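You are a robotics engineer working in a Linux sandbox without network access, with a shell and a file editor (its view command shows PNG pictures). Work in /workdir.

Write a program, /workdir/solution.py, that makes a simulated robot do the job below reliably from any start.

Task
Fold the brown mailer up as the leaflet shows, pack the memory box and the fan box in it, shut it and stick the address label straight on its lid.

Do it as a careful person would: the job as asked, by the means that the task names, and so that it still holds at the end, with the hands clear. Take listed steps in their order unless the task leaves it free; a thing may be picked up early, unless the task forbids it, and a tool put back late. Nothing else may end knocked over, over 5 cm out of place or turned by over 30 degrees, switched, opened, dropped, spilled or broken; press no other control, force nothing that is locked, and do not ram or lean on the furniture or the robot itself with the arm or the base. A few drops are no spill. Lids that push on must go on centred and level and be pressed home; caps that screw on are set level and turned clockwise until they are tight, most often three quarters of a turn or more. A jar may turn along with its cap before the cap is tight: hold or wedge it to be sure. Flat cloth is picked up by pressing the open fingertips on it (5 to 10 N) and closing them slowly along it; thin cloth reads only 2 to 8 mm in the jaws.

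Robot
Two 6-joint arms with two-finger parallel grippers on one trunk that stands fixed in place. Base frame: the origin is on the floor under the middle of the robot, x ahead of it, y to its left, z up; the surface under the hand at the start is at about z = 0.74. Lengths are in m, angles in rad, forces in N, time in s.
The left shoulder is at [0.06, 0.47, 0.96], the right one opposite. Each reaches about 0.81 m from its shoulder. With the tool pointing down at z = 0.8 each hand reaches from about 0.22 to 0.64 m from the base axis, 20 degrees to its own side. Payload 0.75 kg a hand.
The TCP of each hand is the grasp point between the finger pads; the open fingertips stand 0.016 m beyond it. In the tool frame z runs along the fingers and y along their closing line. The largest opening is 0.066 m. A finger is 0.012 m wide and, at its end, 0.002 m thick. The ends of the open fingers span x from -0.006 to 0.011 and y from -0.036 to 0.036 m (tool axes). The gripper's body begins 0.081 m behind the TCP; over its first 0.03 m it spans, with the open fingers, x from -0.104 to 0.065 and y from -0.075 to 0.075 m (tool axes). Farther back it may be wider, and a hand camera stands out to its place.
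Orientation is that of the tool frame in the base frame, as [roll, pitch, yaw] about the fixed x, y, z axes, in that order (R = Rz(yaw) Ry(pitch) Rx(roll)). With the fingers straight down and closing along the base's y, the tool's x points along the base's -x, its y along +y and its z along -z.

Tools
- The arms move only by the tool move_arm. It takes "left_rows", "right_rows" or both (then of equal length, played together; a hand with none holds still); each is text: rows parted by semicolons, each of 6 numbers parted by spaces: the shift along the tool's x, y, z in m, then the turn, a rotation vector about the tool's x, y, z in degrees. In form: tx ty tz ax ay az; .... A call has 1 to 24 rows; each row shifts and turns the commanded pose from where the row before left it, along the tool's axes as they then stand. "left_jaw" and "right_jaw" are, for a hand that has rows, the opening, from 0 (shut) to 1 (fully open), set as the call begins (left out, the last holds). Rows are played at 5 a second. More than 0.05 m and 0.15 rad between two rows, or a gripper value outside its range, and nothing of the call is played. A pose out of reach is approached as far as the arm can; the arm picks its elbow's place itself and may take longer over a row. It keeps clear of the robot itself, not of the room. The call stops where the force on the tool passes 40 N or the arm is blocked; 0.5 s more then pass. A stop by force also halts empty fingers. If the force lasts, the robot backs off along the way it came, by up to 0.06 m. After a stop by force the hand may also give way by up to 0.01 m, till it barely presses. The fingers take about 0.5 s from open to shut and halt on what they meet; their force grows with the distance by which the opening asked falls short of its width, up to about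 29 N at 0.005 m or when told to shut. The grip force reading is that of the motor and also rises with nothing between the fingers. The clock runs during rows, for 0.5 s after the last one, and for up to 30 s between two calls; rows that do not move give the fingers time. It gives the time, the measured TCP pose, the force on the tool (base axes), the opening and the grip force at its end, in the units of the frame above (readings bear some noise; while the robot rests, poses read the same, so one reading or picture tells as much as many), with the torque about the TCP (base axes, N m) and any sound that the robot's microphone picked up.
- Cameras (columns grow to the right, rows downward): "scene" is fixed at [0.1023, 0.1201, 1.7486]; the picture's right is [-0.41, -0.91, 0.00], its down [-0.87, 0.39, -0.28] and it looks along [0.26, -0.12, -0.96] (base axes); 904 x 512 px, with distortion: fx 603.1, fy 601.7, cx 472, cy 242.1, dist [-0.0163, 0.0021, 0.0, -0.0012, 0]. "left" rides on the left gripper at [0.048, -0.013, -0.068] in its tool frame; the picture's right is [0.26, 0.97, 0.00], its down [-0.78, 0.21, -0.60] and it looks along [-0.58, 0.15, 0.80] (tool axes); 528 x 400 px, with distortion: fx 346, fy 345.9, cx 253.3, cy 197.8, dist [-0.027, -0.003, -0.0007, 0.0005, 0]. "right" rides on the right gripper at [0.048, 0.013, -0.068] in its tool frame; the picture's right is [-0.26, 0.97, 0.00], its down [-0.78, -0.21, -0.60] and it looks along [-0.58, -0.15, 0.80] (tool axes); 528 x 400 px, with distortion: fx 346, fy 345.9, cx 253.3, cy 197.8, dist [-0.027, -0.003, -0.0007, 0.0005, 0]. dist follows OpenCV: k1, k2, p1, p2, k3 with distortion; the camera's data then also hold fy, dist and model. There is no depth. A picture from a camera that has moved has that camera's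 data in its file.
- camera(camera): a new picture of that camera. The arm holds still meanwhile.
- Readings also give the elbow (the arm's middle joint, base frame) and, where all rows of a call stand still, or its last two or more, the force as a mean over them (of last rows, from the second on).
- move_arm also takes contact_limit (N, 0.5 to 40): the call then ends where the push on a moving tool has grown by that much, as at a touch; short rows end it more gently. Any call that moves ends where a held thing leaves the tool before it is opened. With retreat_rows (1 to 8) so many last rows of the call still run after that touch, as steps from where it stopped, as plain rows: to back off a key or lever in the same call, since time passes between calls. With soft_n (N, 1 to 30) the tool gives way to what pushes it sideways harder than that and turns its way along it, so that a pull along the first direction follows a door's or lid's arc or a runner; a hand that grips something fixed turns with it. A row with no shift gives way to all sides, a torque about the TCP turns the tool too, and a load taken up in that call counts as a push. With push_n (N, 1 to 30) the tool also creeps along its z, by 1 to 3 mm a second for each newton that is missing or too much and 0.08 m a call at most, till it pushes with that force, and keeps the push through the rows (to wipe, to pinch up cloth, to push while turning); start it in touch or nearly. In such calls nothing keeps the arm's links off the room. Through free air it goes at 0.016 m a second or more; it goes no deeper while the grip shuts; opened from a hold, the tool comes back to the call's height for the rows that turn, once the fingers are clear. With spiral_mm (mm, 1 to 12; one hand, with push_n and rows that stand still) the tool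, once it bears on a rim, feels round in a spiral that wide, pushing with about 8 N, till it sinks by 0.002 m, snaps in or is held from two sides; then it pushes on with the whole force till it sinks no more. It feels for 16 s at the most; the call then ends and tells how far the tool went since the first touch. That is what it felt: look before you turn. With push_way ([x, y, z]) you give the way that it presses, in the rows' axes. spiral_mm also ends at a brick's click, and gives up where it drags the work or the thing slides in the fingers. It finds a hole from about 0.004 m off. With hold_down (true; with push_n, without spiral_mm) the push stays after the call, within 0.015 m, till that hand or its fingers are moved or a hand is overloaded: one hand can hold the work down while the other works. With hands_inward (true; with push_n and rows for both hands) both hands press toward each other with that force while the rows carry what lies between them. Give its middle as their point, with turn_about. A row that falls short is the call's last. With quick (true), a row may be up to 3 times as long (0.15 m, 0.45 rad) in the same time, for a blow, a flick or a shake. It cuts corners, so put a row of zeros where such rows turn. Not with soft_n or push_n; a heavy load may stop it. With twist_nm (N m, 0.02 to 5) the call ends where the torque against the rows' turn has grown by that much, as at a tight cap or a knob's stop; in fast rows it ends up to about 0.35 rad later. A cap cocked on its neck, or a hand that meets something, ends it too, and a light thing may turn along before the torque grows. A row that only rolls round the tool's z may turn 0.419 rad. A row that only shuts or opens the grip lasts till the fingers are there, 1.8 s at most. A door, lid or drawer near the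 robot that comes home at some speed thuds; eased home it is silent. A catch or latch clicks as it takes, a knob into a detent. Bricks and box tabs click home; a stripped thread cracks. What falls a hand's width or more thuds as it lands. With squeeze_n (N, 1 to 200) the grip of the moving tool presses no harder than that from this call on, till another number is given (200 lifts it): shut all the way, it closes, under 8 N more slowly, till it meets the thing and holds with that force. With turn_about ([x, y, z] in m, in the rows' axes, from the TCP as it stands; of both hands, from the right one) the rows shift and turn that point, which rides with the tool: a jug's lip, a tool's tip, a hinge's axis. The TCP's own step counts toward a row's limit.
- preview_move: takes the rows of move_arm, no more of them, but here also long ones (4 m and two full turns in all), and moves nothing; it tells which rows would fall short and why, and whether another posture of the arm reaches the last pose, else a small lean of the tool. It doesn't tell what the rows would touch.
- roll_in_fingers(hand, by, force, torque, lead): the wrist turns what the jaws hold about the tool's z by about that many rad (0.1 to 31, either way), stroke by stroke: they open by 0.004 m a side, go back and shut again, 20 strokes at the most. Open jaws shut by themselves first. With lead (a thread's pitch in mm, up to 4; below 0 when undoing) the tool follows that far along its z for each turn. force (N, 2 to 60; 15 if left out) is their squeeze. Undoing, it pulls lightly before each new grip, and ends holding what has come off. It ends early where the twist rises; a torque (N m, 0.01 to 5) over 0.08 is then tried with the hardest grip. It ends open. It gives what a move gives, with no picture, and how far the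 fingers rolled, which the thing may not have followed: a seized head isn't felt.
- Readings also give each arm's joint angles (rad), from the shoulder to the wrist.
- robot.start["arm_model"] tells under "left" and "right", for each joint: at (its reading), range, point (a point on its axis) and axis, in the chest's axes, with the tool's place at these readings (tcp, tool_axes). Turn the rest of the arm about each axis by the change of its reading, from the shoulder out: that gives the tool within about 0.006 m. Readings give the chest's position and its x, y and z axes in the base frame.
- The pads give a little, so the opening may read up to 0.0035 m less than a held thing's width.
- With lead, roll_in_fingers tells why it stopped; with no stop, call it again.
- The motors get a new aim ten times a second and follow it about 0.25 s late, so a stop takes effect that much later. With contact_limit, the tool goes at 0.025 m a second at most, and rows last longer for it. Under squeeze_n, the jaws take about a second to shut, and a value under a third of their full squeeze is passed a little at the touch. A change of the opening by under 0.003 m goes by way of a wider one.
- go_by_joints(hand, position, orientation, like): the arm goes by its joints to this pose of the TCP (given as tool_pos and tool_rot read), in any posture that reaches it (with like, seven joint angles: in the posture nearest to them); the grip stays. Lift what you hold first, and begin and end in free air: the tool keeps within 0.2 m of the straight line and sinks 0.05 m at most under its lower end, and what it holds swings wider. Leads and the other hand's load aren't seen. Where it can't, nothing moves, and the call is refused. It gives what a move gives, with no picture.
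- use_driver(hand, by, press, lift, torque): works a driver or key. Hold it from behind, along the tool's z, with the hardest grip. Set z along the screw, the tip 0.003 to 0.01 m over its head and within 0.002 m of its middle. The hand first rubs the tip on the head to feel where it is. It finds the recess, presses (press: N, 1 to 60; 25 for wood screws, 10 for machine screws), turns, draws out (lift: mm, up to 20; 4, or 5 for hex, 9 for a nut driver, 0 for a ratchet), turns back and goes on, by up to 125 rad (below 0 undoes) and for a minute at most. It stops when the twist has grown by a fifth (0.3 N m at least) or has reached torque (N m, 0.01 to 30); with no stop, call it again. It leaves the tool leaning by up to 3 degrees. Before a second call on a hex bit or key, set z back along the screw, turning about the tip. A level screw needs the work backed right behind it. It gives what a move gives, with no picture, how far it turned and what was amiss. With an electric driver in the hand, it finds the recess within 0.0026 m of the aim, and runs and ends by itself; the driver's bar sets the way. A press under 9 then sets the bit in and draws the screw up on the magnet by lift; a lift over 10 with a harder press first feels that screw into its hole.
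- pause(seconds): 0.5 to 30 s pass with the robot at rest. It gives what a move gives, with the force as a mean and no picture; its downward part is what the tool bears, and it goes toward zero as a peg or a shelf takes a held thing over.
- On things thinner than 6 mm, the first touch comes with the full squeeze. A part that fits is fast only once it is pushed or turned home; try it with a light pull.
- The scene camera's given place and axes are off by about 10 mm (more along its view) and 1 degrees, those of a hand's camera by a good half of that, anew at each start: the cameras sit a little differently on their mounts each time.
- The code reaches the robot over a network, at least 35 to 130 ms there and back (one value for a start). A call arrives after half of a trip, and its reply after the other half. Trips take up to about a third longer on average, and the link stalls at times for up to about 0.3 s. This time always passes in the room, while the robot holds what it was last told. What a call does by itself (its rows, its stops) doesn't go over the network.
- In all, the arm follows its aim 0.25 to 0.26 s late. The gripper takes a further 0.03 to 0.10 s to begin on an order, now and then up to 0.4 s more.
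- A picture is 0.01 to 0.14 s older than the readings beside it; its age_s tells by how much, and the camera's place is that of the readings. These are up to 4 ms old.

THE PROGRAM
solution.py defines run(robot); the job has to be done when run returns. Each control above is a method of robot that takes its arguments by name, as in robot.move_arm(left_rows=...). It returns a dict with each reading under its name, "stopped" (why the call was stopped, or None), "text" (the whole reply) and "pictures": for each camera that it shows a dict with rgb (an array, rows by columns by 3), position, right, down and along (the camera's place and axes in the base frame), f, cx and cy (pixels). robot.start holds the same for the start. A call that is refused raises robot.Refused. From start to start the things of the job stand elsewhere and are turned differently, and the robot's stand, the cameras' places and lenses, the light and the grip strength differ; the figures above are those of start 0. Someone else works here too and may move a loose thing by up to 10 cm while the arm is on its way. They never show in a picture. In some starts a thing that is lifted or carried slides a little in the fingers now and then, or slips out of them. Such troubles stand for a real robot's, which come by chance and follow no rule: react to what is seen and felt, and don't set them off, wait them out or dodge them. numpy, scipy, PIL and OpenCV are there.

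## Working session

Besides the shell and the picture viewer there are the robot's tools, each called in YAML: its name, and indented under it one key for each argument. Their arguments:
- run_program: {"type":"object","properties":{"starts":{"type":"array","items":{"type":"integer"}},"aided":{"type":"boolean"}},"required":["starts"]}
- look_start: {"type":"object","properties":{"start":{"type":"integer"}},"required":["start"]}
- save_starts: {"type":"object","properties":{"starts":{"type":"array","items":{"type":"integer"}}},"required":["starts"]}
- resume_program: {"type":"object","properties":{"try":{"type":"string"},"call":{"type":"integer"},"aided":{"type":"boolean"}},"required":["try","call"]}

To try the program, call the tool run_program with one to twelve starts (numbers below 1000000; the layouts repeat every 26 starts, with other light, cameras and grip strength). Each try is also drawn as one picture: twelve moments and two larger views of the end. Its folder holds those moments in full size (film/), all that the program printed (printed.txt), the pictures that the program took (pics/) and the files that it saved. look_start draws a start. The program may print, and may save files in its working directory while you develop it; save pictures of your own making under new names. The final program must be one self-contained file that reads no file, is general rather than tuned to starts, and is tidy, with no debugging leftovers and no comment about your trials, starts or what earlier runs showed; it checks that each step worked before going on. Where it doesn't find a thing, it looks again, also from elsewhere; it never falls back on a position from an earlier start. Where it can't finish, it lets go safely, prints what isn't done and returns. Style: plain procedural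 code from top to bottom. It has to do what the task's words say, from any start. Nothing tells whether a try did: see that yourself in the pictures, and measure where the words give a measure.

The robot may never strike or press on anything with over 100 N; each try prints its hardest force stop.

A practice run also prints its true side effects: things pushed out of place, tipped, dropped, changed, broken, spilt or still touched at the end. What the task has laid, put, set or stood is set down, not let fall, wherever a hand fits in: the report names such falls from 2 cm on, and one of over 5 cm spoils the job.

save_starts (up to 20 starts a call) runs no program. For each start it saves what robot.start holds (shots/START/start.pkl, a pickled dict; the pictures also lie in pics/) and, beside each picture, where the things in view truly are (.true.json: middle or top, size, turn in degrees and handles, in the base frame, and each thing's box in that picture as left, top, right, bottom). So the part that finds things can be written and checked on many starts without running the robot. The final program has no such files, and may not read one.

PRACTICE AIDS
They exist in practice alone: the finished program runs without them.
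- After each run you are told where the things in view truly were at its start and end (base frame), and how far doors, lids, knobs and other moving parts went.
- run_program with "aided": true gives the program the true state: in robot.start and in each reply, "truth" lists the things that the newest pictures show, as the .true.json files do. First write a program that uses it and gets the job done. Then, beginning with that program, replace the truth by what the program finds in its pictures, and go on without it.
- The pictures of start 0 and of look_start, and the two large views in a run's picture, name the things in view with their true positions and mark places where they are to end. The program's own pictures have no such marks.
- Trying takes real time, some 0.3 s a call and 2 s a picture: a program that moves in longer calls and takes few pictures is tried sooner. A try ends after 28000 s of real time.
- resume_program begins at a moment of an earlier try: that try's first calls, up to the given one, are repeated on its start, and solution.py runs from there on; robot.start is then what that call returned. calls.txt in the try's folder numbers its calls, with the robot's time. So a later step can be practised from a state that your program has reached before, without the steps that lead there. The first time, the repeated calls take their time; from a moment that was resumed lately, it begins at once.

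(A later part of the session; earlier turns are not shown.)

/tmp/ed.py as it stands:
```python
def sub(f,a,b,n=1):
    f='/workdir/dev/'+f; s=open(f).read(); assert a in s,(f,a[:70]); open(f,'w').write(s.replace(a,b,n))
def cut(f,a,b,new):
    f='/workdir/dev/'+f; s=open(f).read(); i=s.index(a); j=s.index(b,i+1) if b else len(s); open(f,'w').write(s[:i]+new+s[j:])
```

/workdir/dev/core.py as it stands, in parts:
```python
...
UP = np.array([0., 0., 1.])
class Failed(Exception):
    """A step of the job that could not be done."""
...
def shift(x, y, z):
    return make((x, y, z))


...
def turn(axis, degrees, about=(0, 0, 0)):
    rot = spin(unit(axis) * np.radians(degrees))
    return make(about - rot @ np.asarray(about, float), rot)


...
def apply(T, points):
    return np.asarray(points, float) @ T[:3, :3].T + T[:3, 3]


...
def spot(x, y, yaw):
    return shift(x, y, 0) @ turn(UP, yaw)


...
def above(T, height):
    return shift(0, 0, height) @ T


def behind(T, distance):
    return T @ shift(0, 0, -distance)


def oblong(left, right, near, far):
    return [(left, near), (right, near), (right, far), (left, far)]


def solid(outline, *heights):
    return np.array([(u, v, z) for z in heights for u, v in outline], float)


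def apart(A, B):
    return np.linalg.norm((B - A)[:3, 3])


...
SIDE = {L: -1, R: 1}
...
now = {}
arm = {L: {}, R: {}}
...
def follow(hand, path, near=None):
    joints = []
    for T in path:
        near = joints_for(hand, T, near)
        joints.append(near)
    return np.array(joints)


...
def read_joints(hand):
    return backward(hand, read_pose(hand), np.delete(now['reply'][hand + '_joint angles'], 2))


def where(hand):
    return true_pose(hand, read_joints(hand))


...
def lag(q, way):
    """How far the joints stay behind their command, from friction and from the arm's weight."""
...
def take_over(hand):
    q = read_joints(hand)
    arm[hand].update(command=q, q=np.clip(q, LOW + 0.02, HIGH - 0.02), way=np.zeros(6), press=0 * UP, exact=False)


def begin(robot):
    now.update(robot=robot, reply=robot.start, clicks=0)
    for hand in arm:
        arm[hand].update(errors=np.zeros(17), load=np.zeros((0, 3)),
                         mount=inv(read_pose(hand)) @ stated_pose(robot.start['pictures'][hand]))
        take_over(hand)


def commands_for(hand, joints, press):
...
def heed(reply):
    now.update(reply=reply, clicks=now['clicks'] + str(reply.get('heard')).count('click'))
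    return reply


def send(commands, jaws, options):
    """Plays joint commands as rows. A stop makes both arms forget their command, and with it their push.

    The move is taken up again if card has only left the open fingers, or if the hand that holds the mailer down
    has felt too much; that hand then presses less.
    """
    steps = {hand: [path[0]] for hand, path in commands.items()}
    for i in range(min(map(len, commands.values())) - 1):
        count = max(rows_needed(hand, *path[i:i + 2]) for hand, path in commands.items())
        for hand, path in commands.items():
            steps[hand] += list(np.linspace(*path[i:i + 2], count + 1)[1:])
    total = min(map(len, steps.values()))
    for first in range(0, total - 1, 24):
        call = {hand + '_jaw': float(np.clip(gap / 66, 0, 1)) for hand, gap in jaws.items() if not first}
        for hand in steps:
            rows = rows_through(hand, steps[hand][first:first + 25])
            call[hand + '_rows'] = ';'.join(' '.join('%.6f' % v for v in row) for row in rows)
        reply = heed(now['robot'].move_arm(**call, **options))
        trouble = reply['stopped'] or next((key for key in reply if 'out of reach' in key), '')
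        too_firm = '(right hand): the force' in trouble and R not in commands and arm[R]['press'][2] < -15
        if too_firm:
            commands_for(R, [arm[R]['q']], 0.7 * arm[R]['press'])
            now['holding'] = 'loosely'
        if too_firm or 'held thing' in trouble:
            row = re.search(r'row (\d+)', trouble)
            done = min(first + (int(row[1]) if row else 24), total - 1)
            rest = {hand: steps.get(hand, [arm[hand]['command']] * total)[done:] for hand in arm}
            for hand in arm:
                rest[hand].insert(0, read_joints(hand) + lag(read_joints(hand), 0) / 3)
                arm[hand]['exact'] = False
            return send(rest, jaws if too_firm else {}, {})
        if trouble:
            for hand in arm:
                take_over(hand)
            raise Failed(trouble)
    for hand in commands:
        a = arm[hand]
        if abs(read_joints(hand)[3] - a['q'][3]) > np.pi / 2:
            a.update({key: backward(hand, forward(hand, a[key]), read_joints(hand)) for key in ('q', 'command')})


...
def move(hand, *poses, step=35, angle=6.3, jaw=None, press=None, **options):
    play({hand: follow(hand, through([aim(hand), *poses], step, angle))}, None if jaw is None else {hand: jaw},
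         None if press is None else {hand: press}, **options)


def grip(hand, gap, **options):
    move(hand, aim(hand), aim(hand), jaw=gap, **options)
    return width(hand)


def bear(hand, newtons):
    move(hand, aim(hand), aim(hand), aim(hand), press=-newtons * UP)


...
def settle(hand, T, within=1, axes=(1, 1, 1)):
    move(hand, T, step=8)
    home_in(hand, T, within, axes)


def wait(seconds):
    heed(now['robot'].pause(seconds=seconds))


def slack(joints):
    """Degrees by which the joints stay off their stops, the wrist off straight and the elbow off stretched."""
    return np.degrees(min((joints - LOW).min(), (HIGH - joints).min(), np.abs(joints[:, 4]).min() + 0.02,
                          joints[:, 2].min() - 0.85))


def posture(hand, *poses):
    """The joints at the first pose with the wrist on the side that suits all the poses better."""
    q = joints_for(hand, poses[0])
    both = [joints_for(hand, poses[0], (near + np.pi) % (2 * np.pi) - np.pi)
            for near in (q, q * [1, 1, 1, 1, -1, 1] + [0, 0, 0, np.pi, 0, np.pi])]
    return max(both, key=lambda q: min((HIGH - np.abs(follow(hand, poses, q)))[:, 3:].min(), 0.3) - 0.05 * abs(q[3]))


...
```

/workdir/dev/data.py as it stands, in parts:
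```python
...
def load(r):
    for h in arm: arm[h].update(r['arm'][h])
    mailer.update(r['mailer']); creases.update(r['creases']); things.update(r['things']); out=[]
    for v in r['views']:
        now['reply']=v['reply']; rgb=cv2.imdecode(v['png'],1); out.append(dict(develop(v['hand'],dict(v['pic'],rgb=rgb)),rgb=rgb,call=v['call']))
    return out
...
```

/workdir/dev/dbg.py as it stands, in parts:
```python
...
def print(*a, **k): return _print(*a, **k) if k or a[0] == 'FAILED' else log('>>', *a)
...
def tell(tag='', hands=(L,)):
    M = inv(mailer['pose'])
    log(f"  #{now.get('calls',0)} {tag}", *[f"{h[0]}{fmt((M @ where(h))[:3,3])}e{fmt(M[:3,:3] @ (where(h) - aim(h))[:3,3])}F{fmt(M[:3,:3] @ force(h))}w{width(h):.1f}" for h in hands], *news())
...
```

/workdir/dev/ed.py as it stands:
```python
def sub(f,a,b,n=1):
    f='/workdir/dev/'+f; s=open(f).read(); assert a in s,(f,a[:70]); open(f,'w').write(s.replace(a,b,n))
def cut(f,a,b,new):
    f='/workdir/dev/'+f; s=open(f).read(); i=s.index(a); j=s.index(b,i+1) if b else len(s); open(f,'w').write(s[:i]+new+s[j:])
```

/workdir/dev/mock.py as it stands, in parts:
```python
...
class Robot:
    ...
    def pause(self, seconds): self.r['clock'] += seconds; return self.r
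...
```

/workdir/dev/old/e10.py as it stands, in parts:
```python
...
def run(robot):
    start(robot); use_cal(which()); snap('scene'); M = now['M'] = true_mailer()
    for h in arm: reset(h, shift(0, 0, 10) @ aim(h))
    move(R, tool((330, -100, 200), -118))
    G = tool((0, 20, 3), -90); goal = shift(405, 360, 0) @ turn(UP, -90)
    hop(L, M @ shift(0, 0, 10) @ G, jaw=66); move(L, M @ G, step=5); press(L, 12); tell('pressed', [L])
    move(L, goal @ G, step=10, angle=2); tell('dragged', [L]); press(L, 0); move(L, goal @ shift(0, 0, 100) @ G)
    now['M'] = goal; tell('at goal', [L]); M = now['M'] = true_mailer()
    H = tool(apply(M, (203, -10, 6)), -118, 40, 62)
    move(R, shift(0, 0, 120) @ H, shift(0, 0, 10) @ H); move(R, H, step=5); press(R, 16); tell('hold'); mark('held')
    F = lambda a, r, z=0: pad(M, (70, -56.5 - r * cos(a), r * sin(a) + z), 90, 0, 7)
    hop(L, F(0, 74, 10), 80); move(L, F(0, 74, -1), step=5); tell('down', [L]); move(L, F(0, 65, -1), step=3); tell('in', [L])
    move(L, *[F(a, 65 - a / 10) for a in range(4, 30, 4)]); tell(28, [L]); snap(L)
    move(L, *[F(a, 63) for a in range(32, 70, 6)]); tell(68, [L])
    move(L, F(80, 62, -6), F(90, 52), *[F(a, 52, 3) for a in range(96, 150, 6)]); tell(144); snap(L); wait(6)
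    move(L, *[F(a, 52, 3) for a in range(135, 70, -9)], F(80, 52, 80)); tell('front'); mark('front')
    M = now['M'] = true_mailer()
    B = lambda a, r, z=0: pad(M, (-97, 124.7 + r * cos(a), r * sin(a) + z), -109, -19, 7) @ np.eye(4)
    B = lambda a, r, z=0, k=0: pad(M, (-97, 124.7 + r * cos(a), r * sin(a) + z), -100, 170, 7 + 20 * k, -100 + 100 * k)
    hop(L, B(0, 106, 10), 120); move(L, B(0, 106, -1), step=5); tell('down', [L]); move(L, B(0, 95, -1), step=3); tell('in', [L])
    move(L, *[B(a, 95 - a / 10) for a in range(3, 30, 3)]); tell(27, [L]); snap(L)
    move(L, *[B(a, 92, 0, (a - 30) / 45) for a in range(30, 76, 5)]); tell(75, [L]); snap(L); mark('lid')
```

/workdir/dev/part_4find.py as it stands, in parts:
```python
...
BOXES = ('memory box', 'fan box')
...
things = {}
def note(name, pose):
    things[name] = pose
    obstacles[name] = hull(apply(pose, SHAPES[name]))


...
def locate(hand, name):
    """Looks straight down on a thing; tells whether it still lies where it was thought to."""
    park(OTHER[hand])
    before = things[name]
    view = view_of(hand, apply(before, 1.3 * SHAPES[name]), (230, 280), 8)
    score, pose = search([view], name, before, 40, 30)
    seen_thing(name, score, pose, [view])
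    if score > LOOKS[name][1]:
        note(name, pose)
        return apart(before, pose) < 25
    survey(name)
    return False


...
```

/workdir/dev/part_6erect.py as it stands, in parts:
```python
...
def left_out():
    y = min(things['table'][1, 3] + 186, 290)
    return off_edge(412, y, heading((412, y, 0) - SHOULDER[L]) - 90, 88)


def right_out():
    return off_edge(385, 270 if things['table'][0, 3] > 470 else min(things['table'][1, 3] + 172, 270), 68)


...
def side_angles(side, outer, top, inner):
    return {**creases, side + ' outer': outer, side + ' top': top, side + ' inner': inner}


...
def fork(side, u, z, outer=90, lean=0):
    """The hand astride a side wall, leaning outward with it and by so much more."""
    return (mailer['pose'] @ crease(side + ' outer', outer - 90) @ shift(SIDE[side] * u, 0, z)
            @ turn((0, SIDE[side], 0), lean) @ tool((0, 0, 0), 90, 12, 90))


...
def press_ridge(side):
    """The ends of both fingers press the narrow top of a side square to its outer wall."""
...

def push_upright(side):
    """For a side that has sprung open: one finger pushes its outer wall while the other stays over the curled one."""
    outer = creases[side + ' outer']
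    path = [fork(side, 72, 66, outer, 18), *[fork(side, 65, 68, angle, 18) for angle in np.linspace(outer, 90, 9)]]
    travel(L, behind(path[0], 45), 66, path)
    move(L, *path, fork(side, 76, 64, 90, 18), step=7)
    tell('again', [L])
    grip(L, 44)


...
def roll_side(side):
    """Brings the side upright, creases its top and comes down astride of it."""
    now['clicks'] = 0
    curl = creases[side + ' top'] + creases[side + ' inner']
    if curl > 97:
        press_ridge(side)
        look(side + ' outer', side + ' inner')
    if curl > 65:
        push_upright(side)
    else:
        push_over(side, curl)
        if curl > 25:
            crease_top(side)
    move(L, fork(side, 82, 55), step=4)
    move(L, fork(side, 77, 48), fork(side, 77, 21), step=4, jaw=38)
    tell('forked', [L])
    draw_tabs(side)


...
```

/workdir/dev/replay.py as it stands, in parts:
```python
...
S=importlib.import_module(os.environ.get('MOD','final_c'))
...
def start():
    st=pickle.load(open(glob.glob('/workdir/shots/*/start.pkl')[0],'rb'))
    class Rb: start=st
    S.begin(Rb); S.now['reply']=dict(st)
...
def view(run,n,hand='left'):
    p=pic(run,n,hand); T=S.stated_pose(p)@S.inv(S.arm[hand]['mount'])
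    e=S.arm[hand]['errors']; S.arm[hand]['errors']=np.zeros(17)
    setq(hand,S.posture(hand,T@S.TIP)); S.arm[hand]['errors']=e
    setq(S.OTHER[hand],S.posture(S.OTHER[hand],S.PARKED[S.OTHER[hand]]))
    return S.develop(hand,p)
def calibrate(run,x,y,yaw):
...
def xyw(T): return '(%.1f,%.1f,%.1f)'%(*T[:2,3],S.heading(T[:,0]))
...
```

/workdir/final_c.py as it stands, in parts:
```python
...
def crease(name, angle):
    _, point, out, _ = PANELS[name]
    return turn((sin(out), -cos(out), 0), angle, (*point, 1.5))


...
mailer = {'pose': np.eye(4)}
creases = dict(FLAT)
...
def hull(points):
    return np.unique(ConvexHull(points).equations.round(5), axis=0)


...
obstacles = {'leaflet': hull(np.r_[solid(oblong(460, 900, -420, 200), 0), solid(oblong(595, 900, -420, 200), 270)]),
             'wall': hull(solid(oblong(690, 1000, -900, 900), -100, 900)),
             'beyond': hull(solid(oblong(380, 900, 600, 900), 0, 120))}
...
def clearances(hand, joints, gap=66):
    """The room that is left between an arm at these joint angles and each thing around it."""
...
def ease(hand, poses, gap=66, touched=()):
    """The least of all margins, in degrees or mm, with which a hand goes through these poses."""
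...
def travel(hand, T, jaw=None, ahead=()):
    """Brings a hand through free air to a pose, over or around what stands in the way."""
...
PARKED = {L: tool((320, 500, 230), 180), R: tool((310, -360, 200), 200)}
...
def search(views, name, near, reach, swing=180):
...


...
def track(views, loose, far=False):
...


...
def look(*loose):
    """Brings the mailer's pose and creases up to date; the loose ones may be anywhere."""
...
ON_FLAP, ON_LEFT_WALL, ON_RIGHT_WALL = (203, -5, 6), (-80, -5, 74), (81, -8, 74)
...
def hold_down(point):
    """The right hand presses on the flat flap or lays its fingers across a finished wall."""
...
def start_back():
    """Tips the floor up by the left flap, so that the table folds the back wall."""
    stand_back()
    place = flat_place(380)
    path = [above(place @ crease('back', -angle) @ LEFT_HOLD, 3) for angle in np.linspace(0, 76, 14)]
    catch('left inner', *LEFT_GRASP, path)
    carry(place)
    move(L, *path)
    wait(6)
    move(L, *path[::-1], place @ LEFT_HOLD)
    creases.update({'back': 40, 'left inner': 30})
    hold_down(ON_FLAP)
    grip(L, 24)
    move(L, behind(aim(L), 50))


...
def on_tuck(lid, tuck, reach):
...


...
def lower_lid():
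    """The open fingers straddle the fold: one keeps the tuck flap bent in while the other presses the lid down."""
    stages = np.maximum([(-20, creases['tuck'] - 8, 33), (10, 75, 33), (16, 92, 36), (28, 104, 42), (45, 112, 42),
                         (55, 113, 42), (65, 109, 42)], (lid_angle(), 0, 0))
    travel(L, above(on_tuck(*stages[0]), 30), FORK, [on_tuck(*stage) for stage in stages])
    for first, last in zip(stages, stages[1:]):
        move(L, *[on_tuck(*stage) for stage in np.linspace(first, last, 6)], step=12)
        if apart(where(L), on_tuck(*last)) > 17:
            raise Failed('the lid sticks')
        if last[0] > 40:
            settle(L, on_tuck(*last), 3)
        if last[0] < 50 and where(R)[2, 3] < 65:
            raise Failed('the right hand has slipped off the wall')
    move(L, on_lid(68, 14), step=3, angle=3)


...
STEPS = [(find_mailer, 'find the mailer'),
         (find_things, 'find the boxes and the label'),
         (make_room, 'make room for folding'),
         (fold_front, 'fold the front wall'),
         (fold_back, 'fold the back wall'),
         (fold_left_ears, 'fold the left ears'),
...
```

View /tmp/c.png

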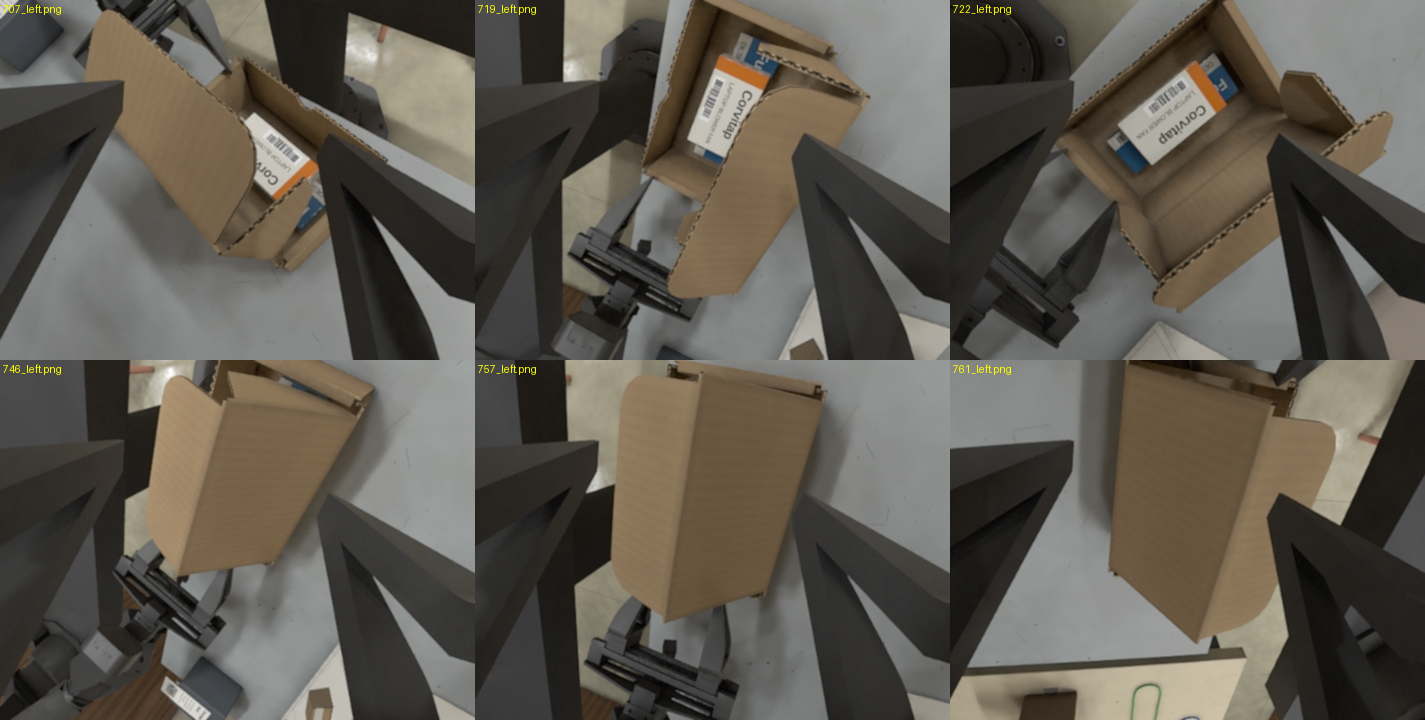

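```bash
cd /workdir/dev && cat > _e.py <<'E'
from ed import *
import glob
def rep(f,a,b):
    s=open(f).read(); assert s.count(a)==1,(f,a,s.count(a)); open(f,'w').write(s.replace(a,b))
rep('core.py','''def send(commands, jaws, options):
    """Plays joint commands as rows. A stop makes both arms forget their command, and with it their push.

    The move is taken up again if card has only left the open fingers, or if the hand that holds the mailer down
    has felt too much; that hand then presses less.
    """
''','''def take_up(rest, jaws):
    """A stop makes both arms forget their command, and with it their push. This leads them back to it."""
    for hand in arm:
        rest[hand].insert(0, read_joints(hand) + lag(read_joints(hand), 0) / 3)
        arm[hand]['exact'] = False
    send(rest, jaws, {})


def hold_loosely():
    commands_for(R, [arm[R]['q']], 0.7 * arm[R]['press'])
    now['holding'] = 'loosely'


def send(commands, jaws, options):
    """Plays joint commands as rows.

    A stopped move is taken up again if card has only left the open fingers, or if the hand that holds the mailer
    down has felt too much; that hand then presses less.
    """
''')
rep('core.py','''            commands_for(R, [arm[R]['q']], 0.7 * arm[R]['press'])
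            now['holding'] = 'loosely'
''','''            hold_loosely()
''')
rep('core.py','''            for hand in arm:
                rest[hand].insert(0, read_joints(hand) + lag(read_joints(hand), 0) / 3)
                arm[hand]['exact'] = False
            return send(rest, jaws if too_firm else {}, {})
''','''            return take_up(rest, jaws if too_firm else {})
''')
rep('core.py','''    heed(now['robot'].pause(seconds=seconds))
''','''    """A wait, too, may be stopped by force; the hands then take up their push again and it begins anew."""
    for _ in range(3):
        if not heed(now['robot'].pause(seconds=seconds))['stopped']:
            return
        if arm[R]['press'][2] < -15:
            hold_loosely()
        take_up({hand: [arm[hand]['command']] * 2 for hand in arm}, {})
''')
rep('part_4find.py','''    score, pose = search([view], name, before, 40, 30)
''','''    guesses = (before, before @ turn(UP, 180)) if name in BOXES else (before,)
    score, pose = max((search([view], name, guess, 40, 30) for guess in guesses), key=lambda found: found[0])
''')
rep('part_6erect.py','''def push_upright(side):
''','''def lift_side(side):
    """For a curled side that has sunk too far to get astride of it: the shut fingers push it up by its fold."""
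    def at(angle, away=1):
        u, _, z = apply(crease(side + ' outer', angle), (SIDE[side] * 161, 0, 0))
        return fork(side, abs(u) + away, max(z - 7, 9), 90, 40)

    outer = creases[side + ' outer']
    path = [at(outer, 25), *map(at, np.linspace(outer, 90, 10))]
    travel(L, behind(path[0], 45), 0, path)
    move(L, *path, step=7)
    wait(5)
    move(L, at(65), at(45, 10), behind(at(45, 10), 60), step=7)
    creases[side + ' outer'] = 50


def push_upright(side):
''')
rep('part_6erect.py','''    if curl > 97:
        press_ridge(side)
''','''    if curl > 65 and creases[side + ' outer'] < 38:
        lift_side(side)
        look(side + ' outer', side + ' inner')
    if curl > 97:
        press_ridge(side)
''')
f=glob.glob('part_7*.py')[0]
rep(f,'''presses the lid down."""
    stages''','''presses the lid down."""
    def sticks(stage):
        return apart(where(L), on_tuck(*stage)) > 17 or np.linalg.norm(now['reply']['left_ft_force']) > 20

    stages''')
rep(f,'''        if apart(where(L), on_tuck(*last)) > 17:
            raise Failed('the lid sticks')
        if last[0] > 40:
            settle(L, on_tuck(*last), 3)
''','''        if last[0] > 40 and not sticks(last):
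            settle(L, on_tuck(*last), 3)
        if sticks(last):
            raise Failed('the lid sticks')
''')
E
python3 _e.py && cd .. && dev/final final_d.py; cat > /tmp/st.py <<'E'
import sys,os; os.environ['MOD']='final_d'; sys.path.insert(0,'/workdir/dev')
from replay import *
run='runs/092_start289'
rs=calibrate(run,366,289,-98); print(rs)
S.obstacles['beyond']=S.hull(S.apply(S.things['table'],S.solid(S.oblong(-62,300,545,800),0,125)))
S.obstacles['wall']=S.hull(S.apply(S.things['table'],S.solid(S.oblong(255,600,-900,900),-100,900)))
S.note('memory box',S.spot(394,-54,11)); S.note('fan box',S.spot(432,-136,-2)); S.note('feeder',S.spot(365,-246,-85)); S.note('leaflet',S.spot(652,-144,-91)@S.shift(0,-96,0))
S.creases.update({**S.side_angles(L,50,30,20),'left front ear':82,'left back ear':85,'front':85,'back':86}); S.mailer['pose']=S.left_out(); print(xyw(S.left_out()))
loose=('left outer','left inner')
for a,b in ((385,388),(345,348)):
    ag,P,A=S.track([view(run,a),view(run,b)],loose); print(a,ag,xyw(P),{k:round(v) for k,v in A.items() if abs(v)>3})
S.mailer['pose']=P; S.creases.update({n:A[n] for n in (*loose,'back','front')})
pickle.dump((S.arm,{'clock':647.6,'clicks':0,'holding':S.ON_FLAP,'marks':[s.__name__ for s,_ in S.STEPS[:6]]},S.mailer,S.creases,S.things,S.obstacles),open(run+'/state_stop.pkl','wb'))
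S.arm[R]['q']=S.posture(R,S.PARKED[R])
for side,place in ((L,S.left_out()),(R,S.right_out())):
    S.mailer['pose']=place
    print(side,[(o,round(S.ease(L,[S.behind(S.fork(side,72,66,o,18),45),S.fork(side,72,66,o,18)],66,S.PANELS))) for o in range(20,56,4)],
          'lift',[round(S.ease(L,[S.behind(S.fork(side,u,z,90,40),45),S.fork(side,u,z,90,40)],66,S.PANELS)) for u,z in ((186,9),(182,15),(172,34),(94,61))],
          {k:round(v) for k,v in S.clearances(L,[S.posture(L,S.behind(S.fork(side,186,9,90,40),45))]).items() if v<30})
E
python3 /tmp/st.py
```

```text
undefined set() unused set() lines 2344 long 0
cal 20 [1.5 0.7 1.1 0.9 1.4 1.  0.5 0.9 1.3 1.5 0.7 1.  0.9 0.9 0.7 0.8 0.6 0.7
 0.4 1.2]
[104, 108, 111]
(412.0,290.0,-117.1)
385 0.7111111111111111 (408.3,283.1,-117.4) {'front': 88, 'back': 88, 'left front ear': 82, 'left back ear': 85, 'left outer': 24, 'left top': 30, 'left inner': 51}
345 0.6842105263157895 (408.1,287.2,-117.1) {'front': 85, 'back': 86, 'left front ear': 82, 'left back ear': 85, 'left outer': 50, 'left top': 30, 'left inner': 20}
left [(20, -103), (24, -34), (28, -31), (32, -27), (36, -21), (40, -1), (44, 13), (48, 24), (52, 27)] lift [-19, -1, 27, 37] {'table': 19}
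right [(20, -109), (24, -104), (28, -100), (32, 4), (36, 8), (40, 11), (44, 15), (48, 18), (52, 22)] lift [-19, -1, 23, 31] {'table': 19, 'right inner': 18}
```

```bash
cd /workdir && cat > /tmp/s2.py <<'E'
import sys,os; os.environ['MOD']='final_d'; sys.path.insert(0,'/workdir/dev')
from replay import *
start(); a,n,*rest=pickle.load(open('runs/092_start289/state_stop.pkl','rb'))
for h in S.arm: S.arm[h].update(a[h])
for d,e in zip((S.mailer,S.creases,S.things,S.obstacles),rest): d.update(e)
S.arm[R]['q']=S.posture(R,S.PARKED[R])
for side,place in ((L,S.left_out()),(L,S.spot(428,256,-120)),(R,S.right_out())):
    S.mailer['pose']=place
    print(np.degrees(S.posture(L,S.behind(S.fork(side,186,9,90,40),45))).round())
    for lean in (20,26,32,40):
        print(side,lean,[round(S.ease(L,[S.above(S.fork(side,u,z,90,lean),45),S.fork(side,u,z,90,lean)],66,S.PANELS)) for u,z in ((186,9),(178,15),(165,34),(94,61))],[round(S.ease(L,[S.behind(S.fork(side,u,z,90,lean),45),S.fork(side,u,z,90,lean)],66,S.PANELS)) for u,z in ((186,9),(178,15),(165,34),(94,61))])
E
python3 /tmp/s2.py
```

```text
[-20.  44.  85.  40.  75. 122.]
left 20 [13, 31, 37, 34] [13, 31, 37, 36]
left 26 [3, 21, 35, 38] [3, 21, 35, 40]
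left 32 [-7, 11, 32, 41] [-7, 11, 32, 41]
left 40 [-19, -1, 27, 37] [-19, -1, 27, 37]
[-14.  48.  78.  41.  77. 126.]
left 20 [13, 31, 34, 30] [13, 31, 34, 33]
left 26 [3, 21, 32, 34] [3, 21, 32, 37]
left 32 [-7, 11, 29, 37] [-7, 11, 29, 37]
left 40 [-19, -1, 24, 33] [-19, -1, 24, 33]
[-12.  50.  73.  27.  90. -44.]
right 20 [13, 29, 32, 39] [13, 29, 32, 39]
right 26 [3, 21, 30, 37] [3, 21, 30, 37]
right 32 [-7, 11, 27, 35] [-7, 11, 27, 35]
right 40 [-19, -1, 24, 31] [-19, -1, 24, 31]
```

```bash
cd /workdir && sed -i 's/max(z - 7, 9), 90, 40)/max(z - 7, 9), 90, 34)/' dev/part_6erect.py && python3 - <<'E'
f='/workdir/dev/part_6erect.py'; s=open(f).read()
a='''    outer = creases[side + ' outer']
    path = [fork(side, 72'''
assert s.count(a)==1; open(f,'w').write(s.replace(a,'''    outer = max(creases[side + ' outer'], 44)
    path = [fork(side, 72'''))
E
cat > dev/extra.py <<'E'
def after_stop():
    st = now['robot'].start; now['reply'] = st
    print('stopped:', st['stopped'], st['left_ft_force'], st['right_ft_force'], flush=True)
    for h in arm: take_over(h)
    commands_for(L, [follow(L, [fork(L, 88, 65, 90, 45)])[0]], -18 * UP); commands_for(R, [arm[R]['q']], -22 * UP)
    hold_loosely(); take_up({hand: [arm[hand]['command']] * 2 for hand in arm}, {})
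    tell('taken up', [L, R]); wait(6); tell('waited', [L, R]); bear(L, 22); tell('bear', [L, R]); wait(6); tell('waited', [L, R])
    move(L, fork(L, 88, 67, 90, 45), step=1, press=0 * UP); grip(L, 44); tell('open', [L, R])
    move(L, fork(L, 82, 55), step=4); tell('fork', [L, R])
    move(L, fork(L, 90, 75), fork(L, 130, 100), fork(L, 130, 190), step=8); look('left outer', 'left inner')
    travel(L, fork(L, 122, 170), 0); move(L, fork(L, 122, 120)); move(L, fork(L, 140, 75), step=5); tell('knocked'); wait(2); move(L, fork(L, 140, 170))
    creases.update(side_angles(L, 50, 55, 65)); look('left outer', 'left inner')
STEPS.insert(6, (after_stop, ''))
E
dev/b fold_left_side 092_start289:stop
```

```text
12:20:28runs/092_start289/state_stop.pkl clock 647.6 ['312', '647.6', 's']
```

resume_program:
  try: "092_start289"
  call: 312
  aided: true

```text
start 289: the program ran to its end; ended at 756 s after 55 calls; force stops 1, the hardest at 40 N; side effects: mailer right inner is still touched; picture: runs/093_start289/film.png
truly, at the start (base frame, m): brown mailer middle [0.366, 0.289, 0.741], turned -98.0 degrees; memory box middle [0.394, -0.054, 0.748], turned 11.0 degrees; brown mailer inside top [0.37, 0.288, 0.743], turned -98.0 degrees; fan box middle [0.432, -0.136, 0.751], turned -2.0 degrees; address label middle [0.365, -0.246, 0.815], turned -85.0 degrees; brown mailer right inner wall middle [0.339, 0.089, 0.741], turned to 0.0 degrees (shut 90.0, open 0.0); label feeder middle [0.391, -0.244, 0.777], turned -85.0 degrees; brown mailer right wall top middle [0.344, 0.125, 0.741], turned to 0.0 degrees (shut 90.0, open 0.0); brown mailer right outer wall middle [0.349, 0.162, 0.741], turned to -0.0 degrees (shut 90.0, open 0.0); brown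 mailer back wall middle [0.456, 0.276, 0.741], turned to -0.0 degrees (shut 90.0, open 0.0); brown mailer front wall middle [0.277, 0.301, 0.741], turned to -0.0 degrees (shut 90.0, open 0.0); brown mailer right back ear middle [0.439, 0.162, 0.741], turned to 0.0 degrees (shut 90.0, open 0.0); brown mailer left outer wall middle [0.384, 0.415, 0.741], turned to -0.0 degrees (shut 90.0, open 0.0); mailer leaflet middle [0.652, -0.144, 0.873], turned -91.0 degrees; brown mailer left back ear middle [0.471, 0.39, 0.741], turned to 0.0 degrees (shut 90.0, open 0.0); brown mailer right front ear middle [0.262, 0.187, 0.741], turned to -0.0 degrees (shut 90.0, open 0.0)
truly, at the end (base frame, m): brown mailer middle [0.407, 0.278, 0.742], turned -117.0 degrees; memory box middle [0.394, -0.054, 0.748], turned 11.0 degrees; brown mailer inside top [0.411, 0.276, 0.743], turned -117.0 degrees; fan box middle [0.432, -0.136, 0.751], turned -2.0 degrees; address label middle [0.365, -0.246, 0.815], turned -85.0 degrees; brown mailer right inner wall middle [0.316, 0.098, 0.741], turned to 0.5 degrees (shut 90.0, open 0.0); brown mailer right wall top middle [0.333, 0.131, 0.741], turned to -0.5 degrees (shut 90.0, open 0.0); brown mailer right outer wall middle [0.35, 0.164, 0.742], turned to -0.0 degrees (shut 90.0, open 0.0); brown mailer right front ear middle [0.299, 0.204, 0.774], turned to -8.3 degrees (shut 90.0, open 0.0); brown mailer right back ear middle [0.414, 0.146, 0.774], turned to -14.3 degrees (shut 90.0, open 0.0); brown mailer right lid wing middle [0.417, 0.153, 0.864], turned to 0.5 degrees (shut 90.0, open 0.0); brown mailer front wall middle [0.355, 0.305, 0.775], turned to 85.4 degrees (shut 90.0, open 0.0); brown mailer back wall middle [0.46, 0.251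, 0.776], turned to 85.5 degrees (shut 90.0, open 0.0); brown mailer tuck flap middle [0.472, 0.245, 0.949], turned to 0.1 degrees (shut 90.0, open 0.0); brown mailer lid middle [0.466, 0.248, 0.864], turned to 0.3 degrees (shut 90.0, open 0.0); brown mailer left lid wing middle [0.514, 0.344, 0.864], turned to 0.5 degrees (shut 90.0, open 0.0)
truly, parts that move: brown mailer right inner wall turns from 90 (shut) to 0 (open) degrees: 0 at the start, 0 to 1.4 on the way, 0.5 at the end; brown mailer right wall top turns from 90 (shut) to 0 (open) degrees: 0 at the start, -0.6 to 0.8 on the way, -0.5 at the end; brown mailer right outer wall turns from 90 (shut) to 0 (open) degrees: -0 at the start, -3.5 to 1.6 on the way, -0 at the end; brown mailer back wall turns from 90 (shut) to 0 (open) degrees: -0 at the start, -0.1 to 148.9 on the way, 85.5 at the end; brown mailer front wall turns from 90 (shut) to 0 (open) degrees: -0 at the start, -0 to 146 on the way, 85.4 at the end; brown mailer right back ear turns from 90 (shut) to 0 (open) degrees: 0 at the start, -30.7 to 0.8 on the way, -14.3 at the end; brown mailer left outer wall turns from 90 (shut) to 0 (open) degrees: -0 at the start, -0.6 to 90.4 on the way, 89.6 at the end; brown mailer left back ear turns from 90 (shut) to 0 (open) degrees: 0 at the start, -30.7 to 144.1 on the way, 89.5 at the end
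stopped: stopped (right hand): the force on the tool passed its limit at 40 N (the readings are from after the stop); the commanded pose is now the measured one [-1.2, 0.6, 1.7] [-2.1, -4.1, 2.6]
```

```bash
cd /workdir && cut -c1-200 runs/093_start289/log.txt
```

```text
  #1 taken up l(-91,2,65)e(-3,2,-0)F(0,6,21)w14.0 r(207,-6,5)e(3,1,-0)F(-2,0,3)w66.1 M(-2,4,0)t1 f=83 lfe=89 lbe=90 lo=90 lt=89 li=46 rfe=-8
  #2 waited l(-92,1,63)e(-4,1,-2)F(1,5,21)w14.0 r(207,-6,5)e(3,1,0)F(-2,0,2)w66.1 M(-1,3,0)t1 lt=95 ro=-3
  #3 bear l(-92,1,62)e(-4,1,-3)F(1,9,24)w14.3 r(207,-6,5)e(3,1,0)F(-2,-0,2)w66.1 M(-1,3,0)t1
  #4 waited l(-92,0,62)e(-4,0,-3)F(2,7,26)w14.2 r(207,-6,5)e(3,1,0)F(-2,1,3)w66.1 M(-1,3,0)t1
  !! 5 {'stopped': 'stopped in row 3 (left hand): the held thing left the tool; the commanded pose is now the measured one'}
  #7 open l(-95,4,74)e(-7,4,7)F(-0,0,-4)w44.2 r(208,-6,5)e(4,1,-0)F(-7,-1,2)w66.1 M(4,3,0)t0 lo=70 lt=58 li=26 rbe=-14 ro=0
  #8 fork l(-86,5,68)e(-4,5,13)F(-2,1,8)w44.2 r(208,-6,5)e(4,1,-0)F(-7,-0,2)w66.1 M(5,4,0)t0 lo=76 lt=67 li=47
#16 look 0.74 1.9s moved (5.9,2.4,0.0) err (0.8,-1.2,-0.0)t0 lo=52 li=58 rbe=-0/-14 BAD
  #19 knocked l(-140,1,76)e(0,1,1)F(0,2,3)w0.1 b=86 lfe=83 lbe=85 lo=51 lt=58 li=26
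#27 look 0.85 1.4s moved (-0.0,0.2,0.1) err (-0.1,-1.4,0.0)t0 lo=51 li=33 rbe=-0/-14 BAD
MARK after_stop 28 clock 710 cpu 5 pics 4
  #36 held r(205,-4,5)e(2,1,-3)F(-6,0,19)w66.1
  #39 again l(-75,2,64)e(1,2,-0)F(3,-5,2)w66.2 lfe=87 lo=75 lt=74 li=31
  #42 forked l(-74,3,21)e(3,3,0)F(1,2,5)w38.3 M(2,1,-0)t0 lbe=89 lo=89 lt=96 li=55
  #44 pinched l(-87,2,23)e(3,2,-0)F(4,-4,1)w8.1 M(3,1,-0)t0 lt=68 li=112
  !! 46 {'heard': 'click, click'}
  #46 drawn l(-87,2,17)e(4,2,4)F(4,-0,22)w8.8 M(3,1,-0)t0 lt=81 li=99
#54 look 0.74 1.4s moved (3.6,-0.8,0.4) err (0.8,-1.3,0.4)t0 lo=89 li=90 rbe=-0/-14 BAD
MARK fold_left_side 55 clock 756 cpu 7 pics 6
```

```bash
cd /workdir/dev && python3 - <<'E'
s=open('core.py').read()
a=s.index('def take_up('); b=s.index("    steps = {hand: [path[0]]")
s=s[:a]+'''def take_up(trouble, rest, jaws):
    """A stop makes both arms forget their command, and with it their push.

    The rest of the call is still played if card has only left the open fingers, or if the hand that holds the mailer
    down has felt too much and given way; that hand then presses less.
    """
    too_firm = '(right hand): the force' in trouble and R not in rest and arm[R]['press'][2] < -15
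    if too_firm:
        commands_for(R, [arm[R]['q']], 0.75 * arm[R]['press'])
        now['holding'] = 'loosely'
    elif 'held thing' not in trouble:
        for hand in arm:
            take_over(hand)
        raise Failed(trouble)
    count = max(map(len, rest.values()), default=2)
    for hand in arm:
        standing = read_joints(hand) + lag(read_joints(hand), 0) / (1 if too_firm and hand == R else 3)
        rest[hand] = [standing, *rest.get(hand, [arm[hand]['command']] * count)]
        arm[hand]['exact'] = False
    send(rest, jaws if too_firm else {}, {})


def send(commands, jaws, options):
    """Plays joint commands as rows."""
'''+s[b:]
a=s.index("        too_firm = '(right hand): the force' in trouble and R not in commands"); b=s.index("    for hand in commands:\n        a = arm[hand]")
s=s[:a]+'''        if trouble:
            row = re.search(r'row (\\d+)', trouble)
            done = min(first + (int(row[1]) if row else 24), total - 1)
            return take_up(trouble, {hand: path[done:] for hand, path in steps.items()}, jaws)
'''+s[b:]
a=s.index('def wait('); b=s.index('def slack(')
s=s[:a]+'''def wait(seconds):
    for _ in range(2):
        trouble = heed(now['robot'].pause(seconds=seconds))['stopped']
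        if not trouble:
            return
        take_up(trouble, {}, {})


'''+s[b:]
open('core.py','w').write(s)
s=open('extra.py').read()
s=s.replace("hold_loosely(); take_up({hand: [arm[hand]['command']] * 2 for hand in arm}, {})","take_up(st['stopped'], {}, {})")
s=s.replace("travel(L, fork(L, 122, 170), 0); move(L, fork(L, 122, 120)); move(L, fork(L, 140, 75), step=5); tell('knocked'); wait(2); move(L, fork(L, 140, 170))","travel(L, fork(L, 55, 170), 0); move(L, fork(L, 60, 88)); move(L, fork(L, 110, 88), fork(L, 146, 80), step=5); tell('knocked'); wait(2); move(L, fork(L, 110, 88), fork(L, 110, 170), step=8); tell('free')")
open('extra.py','w').write(s)
E
cd .. && sed -n 299,345p dev/core.py && dev/b fold_left_side 092_start289:stop
```

```text
def take_up(trouble, rest, jaws):
    """A stop makes both arms forget their command, and with it their push.

    The rest of the call is still played if card has only left the open fingers, or if the hand that holds the mailer
    down has felt too much and given way; that hand then presses less.
    """
    too_firm = '(right hand): the force' in trouble and R not in rest and arm[R]['press'][2] < -15
    if too_firm:
        commands_for(R, [arm[R]['q']], 0.75 * arm[R]['press'])
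        now['holding'] = 'loosely'
    elif 'held thing' not in trouble:
        for hand in arm:
            take_over(hand)
        raise Failed(trouble)
    count = max(map(len, rest.values()), default=2)
    for hand in arm:
        standing = read_joints(hand) + lag(read_joints(hand), 0) / (1 if too_firm and hand == R else 3)
        rest[hand] = [standing, *rest.get(hand, [arm[hand]['command']] * count)]
        arm[hand]['exact'] = False
    send(rest, jaws if too_firm else {}, {})


def send(commands, jaws, options):
    """Plays joint commands as rows."""
    steps = {hand: [path[0]] for hand, path in commands.items()}
    for i in range(min(map(len, commands.values())) - 1):
        count = max(rows_needed(hand, *path[i:i + 2]) for hand, path in commands.items())
        for hand, path in commands.items():
            steps[hand] += list(np.linspace(*path[i:i + 2], count + 1)[1:])
    total = min(map(len, steps.values()))
    for first in range(0, total - 1, 24):
        call = {hand + '_jaw': float(np.clip(gap / 66, 0, 1)) for hand, gap in jaws.items() if not first}
        for hand in steps:
            rows = rows_through(hand, steps[hand][first:first + 25])
            call[hand + '_rows'] = ';'.join(' '.join('%.6f' % v for v in row) for row in rows)
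        reply = heed(now['robot'].move_arm(**call, **options))
        trouble = reply['stopped'] or next((key for key in reply if 'out of reach' in key), '')
        if trouble:
            row = re.search(r'row (\d+)', trouble)
            done = min(first + (int(row[1]) if row else 24), total - 1)
            return take_up(trouble, {hand: path[done:] for hand, path in steps.items()}, jaws)
    for hand in commands:
        a = arm[hand]
        if abs(read_joints(hand)[3] - a['q'][3]) > np.pi / 2:
            a.update({key: backward(hand, forward(hand, a[key]), read_joints(hand)) for key in ('q', 'command')})


12:32:41runs/092_start289/state_stop.pkl clock 647.6 ['312', '647.6', 's']
```

resume_program:
  try: "092_start289"
  call: 312
  aided: true

```text
start 289: the program ran to its end; ended at 685 s after 17 calls; force stops 1, the hardest at 40 N; side effects: mailer right inner is still touched; picture: runs/094_start289/film.png
truly, at the start (base frame, m): brown mailer middle [0.366, 0.289, 0.741], turned -98.0 degrees; memory box middle [0.394, -0.054, 0.748], turned 11.0 degrees; brown mailer inside top [0.37, 0.288, 0.743], turned -98.0 degrees; fan box middle [0.432, -0.136, 0.751], turned -2.0 degrees; address label middle [0.365, -0.246, 0.815], turned -85.0 degrees; brown mailer right inner wall middle [0.339, 0.089, 0.741], turned to 0.0 degrees (shut 90.0, open 0.0); label feeder middle [0.391, -0.244, 0.777], turned -85.0 degrees; brown mailer right wall top middle [0.344, 0.125, 0.741], turned to 0.0 degrees (shut 90.0, open 0.0); brown mailer right outer wall middle [0.349, 0.162, 0.741], turned to -0.0 degrees (shut 90.0, open 0.0); brown mailer back wall middle [0.456, 0.276, 0.741], turned to -0.0 degrees (shut 90.0, open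 0.0); brown mailer front wall middle [0.277, 0.301, 0.741], turned to -0.0 degrees (shut 90.0, open 0.0); brown mailer right back ear middle [0.439, 0.162, 0.741], turned to 0.0 degrees (shut 90.0, open 0.0); brown mailer left outer wall middle [0.384, 0.415, 0.741], turned to -0.0 degrees (shut 90.0, open 0.0); mailer leaflet middle [0.652, -0.144, 0.873], turned -91.0 degrees; brown mailer left back ear middle [0.471, 0.39, 0.741], turned to 0.0 degrees (shut 90.0, open 0.0); brown mailer right front ear middle [0.262, 0.187, 0.741], turned to -0.0 degrees (shut 90.0, open 0.0)
truly, at the end (base frame, m): brown mailer middle [0.4, 0.26, 0.742], turned -116.0 degrees; memory box middle [0.394, -0.054, 0.748], turned 11.0 degrees; brown mailer inside top [0.403, 0.258, 0.743], turned -116.0 degrees; fan box middle [0.432, -0.136, 0.751], turned -2.0 degrees; address label middle [0.365, -0.246, 0.815], turned -85.0 degrees; brown mailer right inner wall middle [0.311, 0.079, 0.741], turned to 0.2 degrees (shut 90.0, open 0.0); brown mailer right wall top middle [0.327, 0.112, 0.741], turned to -0.2 degrees (shut 90.0, open 0.0); brown mailer right outer wall middle [0.344, 0.145, 0.742], turned to -0.0 degrees (shut 90.0, open 0.0); brown mailer right front ear middle [0.293, 0.184, 0.774], turned to -8.3 degrees (shut 90.0, open 0.0); brown mailer right back ear middle [0.408, 0.128, 0.774], turned to -14.4 degrees (shut 90.0, open 0.0); brown mailer right lid wing middle [0.411, 0.135, 0.864], turned to 0.6 degrees (shut 90.0, open 0.0); brown mailer front wall middle [0.347, 0.286, 0.775], turned to 86.1 degrees (shut 90.0, open 0.0); brown mailer back wall middle [0.453, 0.234, 0.776], turned to 85.5 degrees (shut 90.0, open 0.0); brown mailer tuck flap middle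 [0.464, 0.228, 0.949], turned to 0.1 degrees (shut 90.0, open 0.0); brown mailer lid middle [0.459, 0.231, 0.864], turned to 0.5 degrees (shut 90.0, open 0.0); brown mailer left front ear middle [0.411, 0.358, 0.776], turned to 82.3 degrees (shut 90.0, open 0.0)
truly, parts that move: brown mailer right inner wall turns from 90 (shut) to 0 (open) degrees: 0 at the start, 0 to 1.4 on the way, 0.2 at the end; brown mailer right wall top turns from 90 (shut) to 0 (open) degrees: 0 at the start, -0.3 to 0.7 on the way, -0.2 at the end; brown mailer right outer wall turns from 90 (shut) to 0 (open) degrees: -0 at the start, -3 to 0.2 on the way, -0 at the end; brown mailer back wall turns from 90 (shut) to 0 (open) degrees: -0 at the start, -0 to 85.5 on the way, 85.5 at the end; brown mailer front wall turns from 90 (shut) to 0 (open) degrees: -0 at the start, -0 to 86.1 on the way, 86.1 at the end; brown mailer right back ear turns from 90 (shut) to 0 (open) degrees: 0 at the start, -14.4 to 0 on the way, -14.4 at the end; brown mailer left outer wall turns from 90 (shut) to 0 (open) degrees: -0 at the start, -0 to 89.8 on the way, 44.9 at the end; brown mailer left back ear turns from 90 (shut) to 0 (open) degrees: 0 at the start, 0 to 89.5 on the way, 85.3 at the end
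stopped: stopped (right hand): the force on the tool passed its limit at 40 N (the readings are from after the stop); the commanded pose is now the measured one [-1.2, 0.6, 1.7] [-2.1, -4.1, 2.6]
FAILED after_stop
```

```bash
cd /workdir && cut -c1-220 runs/094_start289/log.txt
```

```text
  #1 taken up l(-91,2,65)e(-3,2,-0)F(0,7,21)w14.0 r(206,-7,5)e(1,0,-0)F(-7,-1,6)w66.1 M(-2,4,0)t1 f=83 lfe=89 lbe=90 lo=90 lt=89 li=46 rfe=-8
  #2 waited l(-92,2,63)e(-4,2,-2)F(1,6,21)w14.0 r(206,-7,5)e(2,0,-0)F(-6,-2,6)w66.1 M(-1,3,0)t1 lt=95
  #3 bear l(-92,1,63)e(-4,1,-2)F(1,10,24)w14.4 r(206,-7,5)e(2,0,-0)F(-5,-0,6)w66.1 M(-1,3,0)t1
  #4 waited l(-92,1,62)e(-4,1,-3)F(2,4,24)w14.4 r(207,-7,5)e(2,-0,-1)F(-5,-2,6)w66.1 M(-1,3,0)t1
  !! 5 {'stopped': 'stopped in row 3 (left hand): the held thing left the tool; the commanded pose is now the measured one'}
  #7 open l(-95,5,75)e(-7,5,8)F(-1,-1,-2)w44.0 r(209,-6,5)e(4,1,-0)F(-2,0,4)w66.1 M(27,4,1)t0 lfe=82 lbe=85 lo=43 lt=69 li=26 rbe=-14
  #8 fork l(-86,8,73)e(-4,8,18)F(-1,-3,15)w44.0 r(209,-6,5)e(5,1,-0)F(-3,1,4)w66.0 M(28,5,1)t0 lt=82 li=35
#16 look 0.74 1.4s moved (28.8,3.5,1.0) err (0.8,-1.6,-0.0)t0 lo=45 li=56 rbe=-0/-14 BAD
NOWAY the left hand finds no free way [ 16. -27. 116.  34.  69.  60.] [ 22.   3. 113.   4.  50. 178.] [{}, {}]
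         ~~~~^^
  File "solution.py", line 2515, in after_stop
    travel(L, fork(L, 55, 170), 0); move(L, fork(L, 60, 88)); move(L, fork(L, 110, 88), fork(L, 146, 80), step=5); tell('knocked'); wait(2); move(L, fork(L, 110, 88), fork(L, 110, 170), step=8); tell('free')
    ~~~~~~^^^^^^^^^^^^^^^^^^^^^^^^
  File "solution.py", line 2478, in travel
    try: return _travel(hand, T, *a, **k)
                ~~~~~~~^^^^^^^^^^^^^^^^^^
  File "solution.py", line 641, in travel
    way = squared(find_way(hand, arm[hand]['q'], goal))
                  ~~~~~~~~^^^^^^^^^^^^^^^^^^^^^^^^^^^^
  File "solution.py", line 631, in find_way
    return find_way(hand, start, goal, wanted - 12)
  File "solution.py", line 631, in find_way
    return find_way(hand, start, goal, wanted - 12)
  File "solution.py", line 632, in find_way
    raise Failed('the %s hand finds no free way' % hand)
<run_path>.Failed: the left hand finds no free way
```

```bash
cd /workdir/dev && python3 - <<'E'
s=open('core.py').read()
a="        commands_for(R, [arm[R]['q']], 0.75 * arm[R]['press'])\n"
assert a in s
s=s.replace(a,"        for press in np.outer((0, 0.8), arm[R]['press']):\n            commands_for(R, [arm[R]['q']], press)\n")
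open('core.py','w').write(s)
s=open('extra.py').read()
a=s.index("    travel(L, fork(L, 55"); b=s.index("    creases.update")
s=s[:a]+"    F = lambda u, z: fork(L, u, z, 90, 12) @ turn(UP, -25)\n    travel(L, F(62, 165), 0); move(L, F(60, 88)); move(L, F(110, 88), F(140, 80), step=5); tell('knocked'); wait(2); move(L, F(110, 88), F(110, 165), step=8); tell('free')\n"+s[b:]
s=s.replace("    F = lambda","    hold_down(ON_FLAP)\n    F = lambda")
open('extra.py','w').write(s)
E
cd .. && dev/b fold_left_side 092_start289:stop
```

```text
12:34:15runs/092_start289/state_stop.pkl clock 647.6 ['312', '647.6', 's']
```

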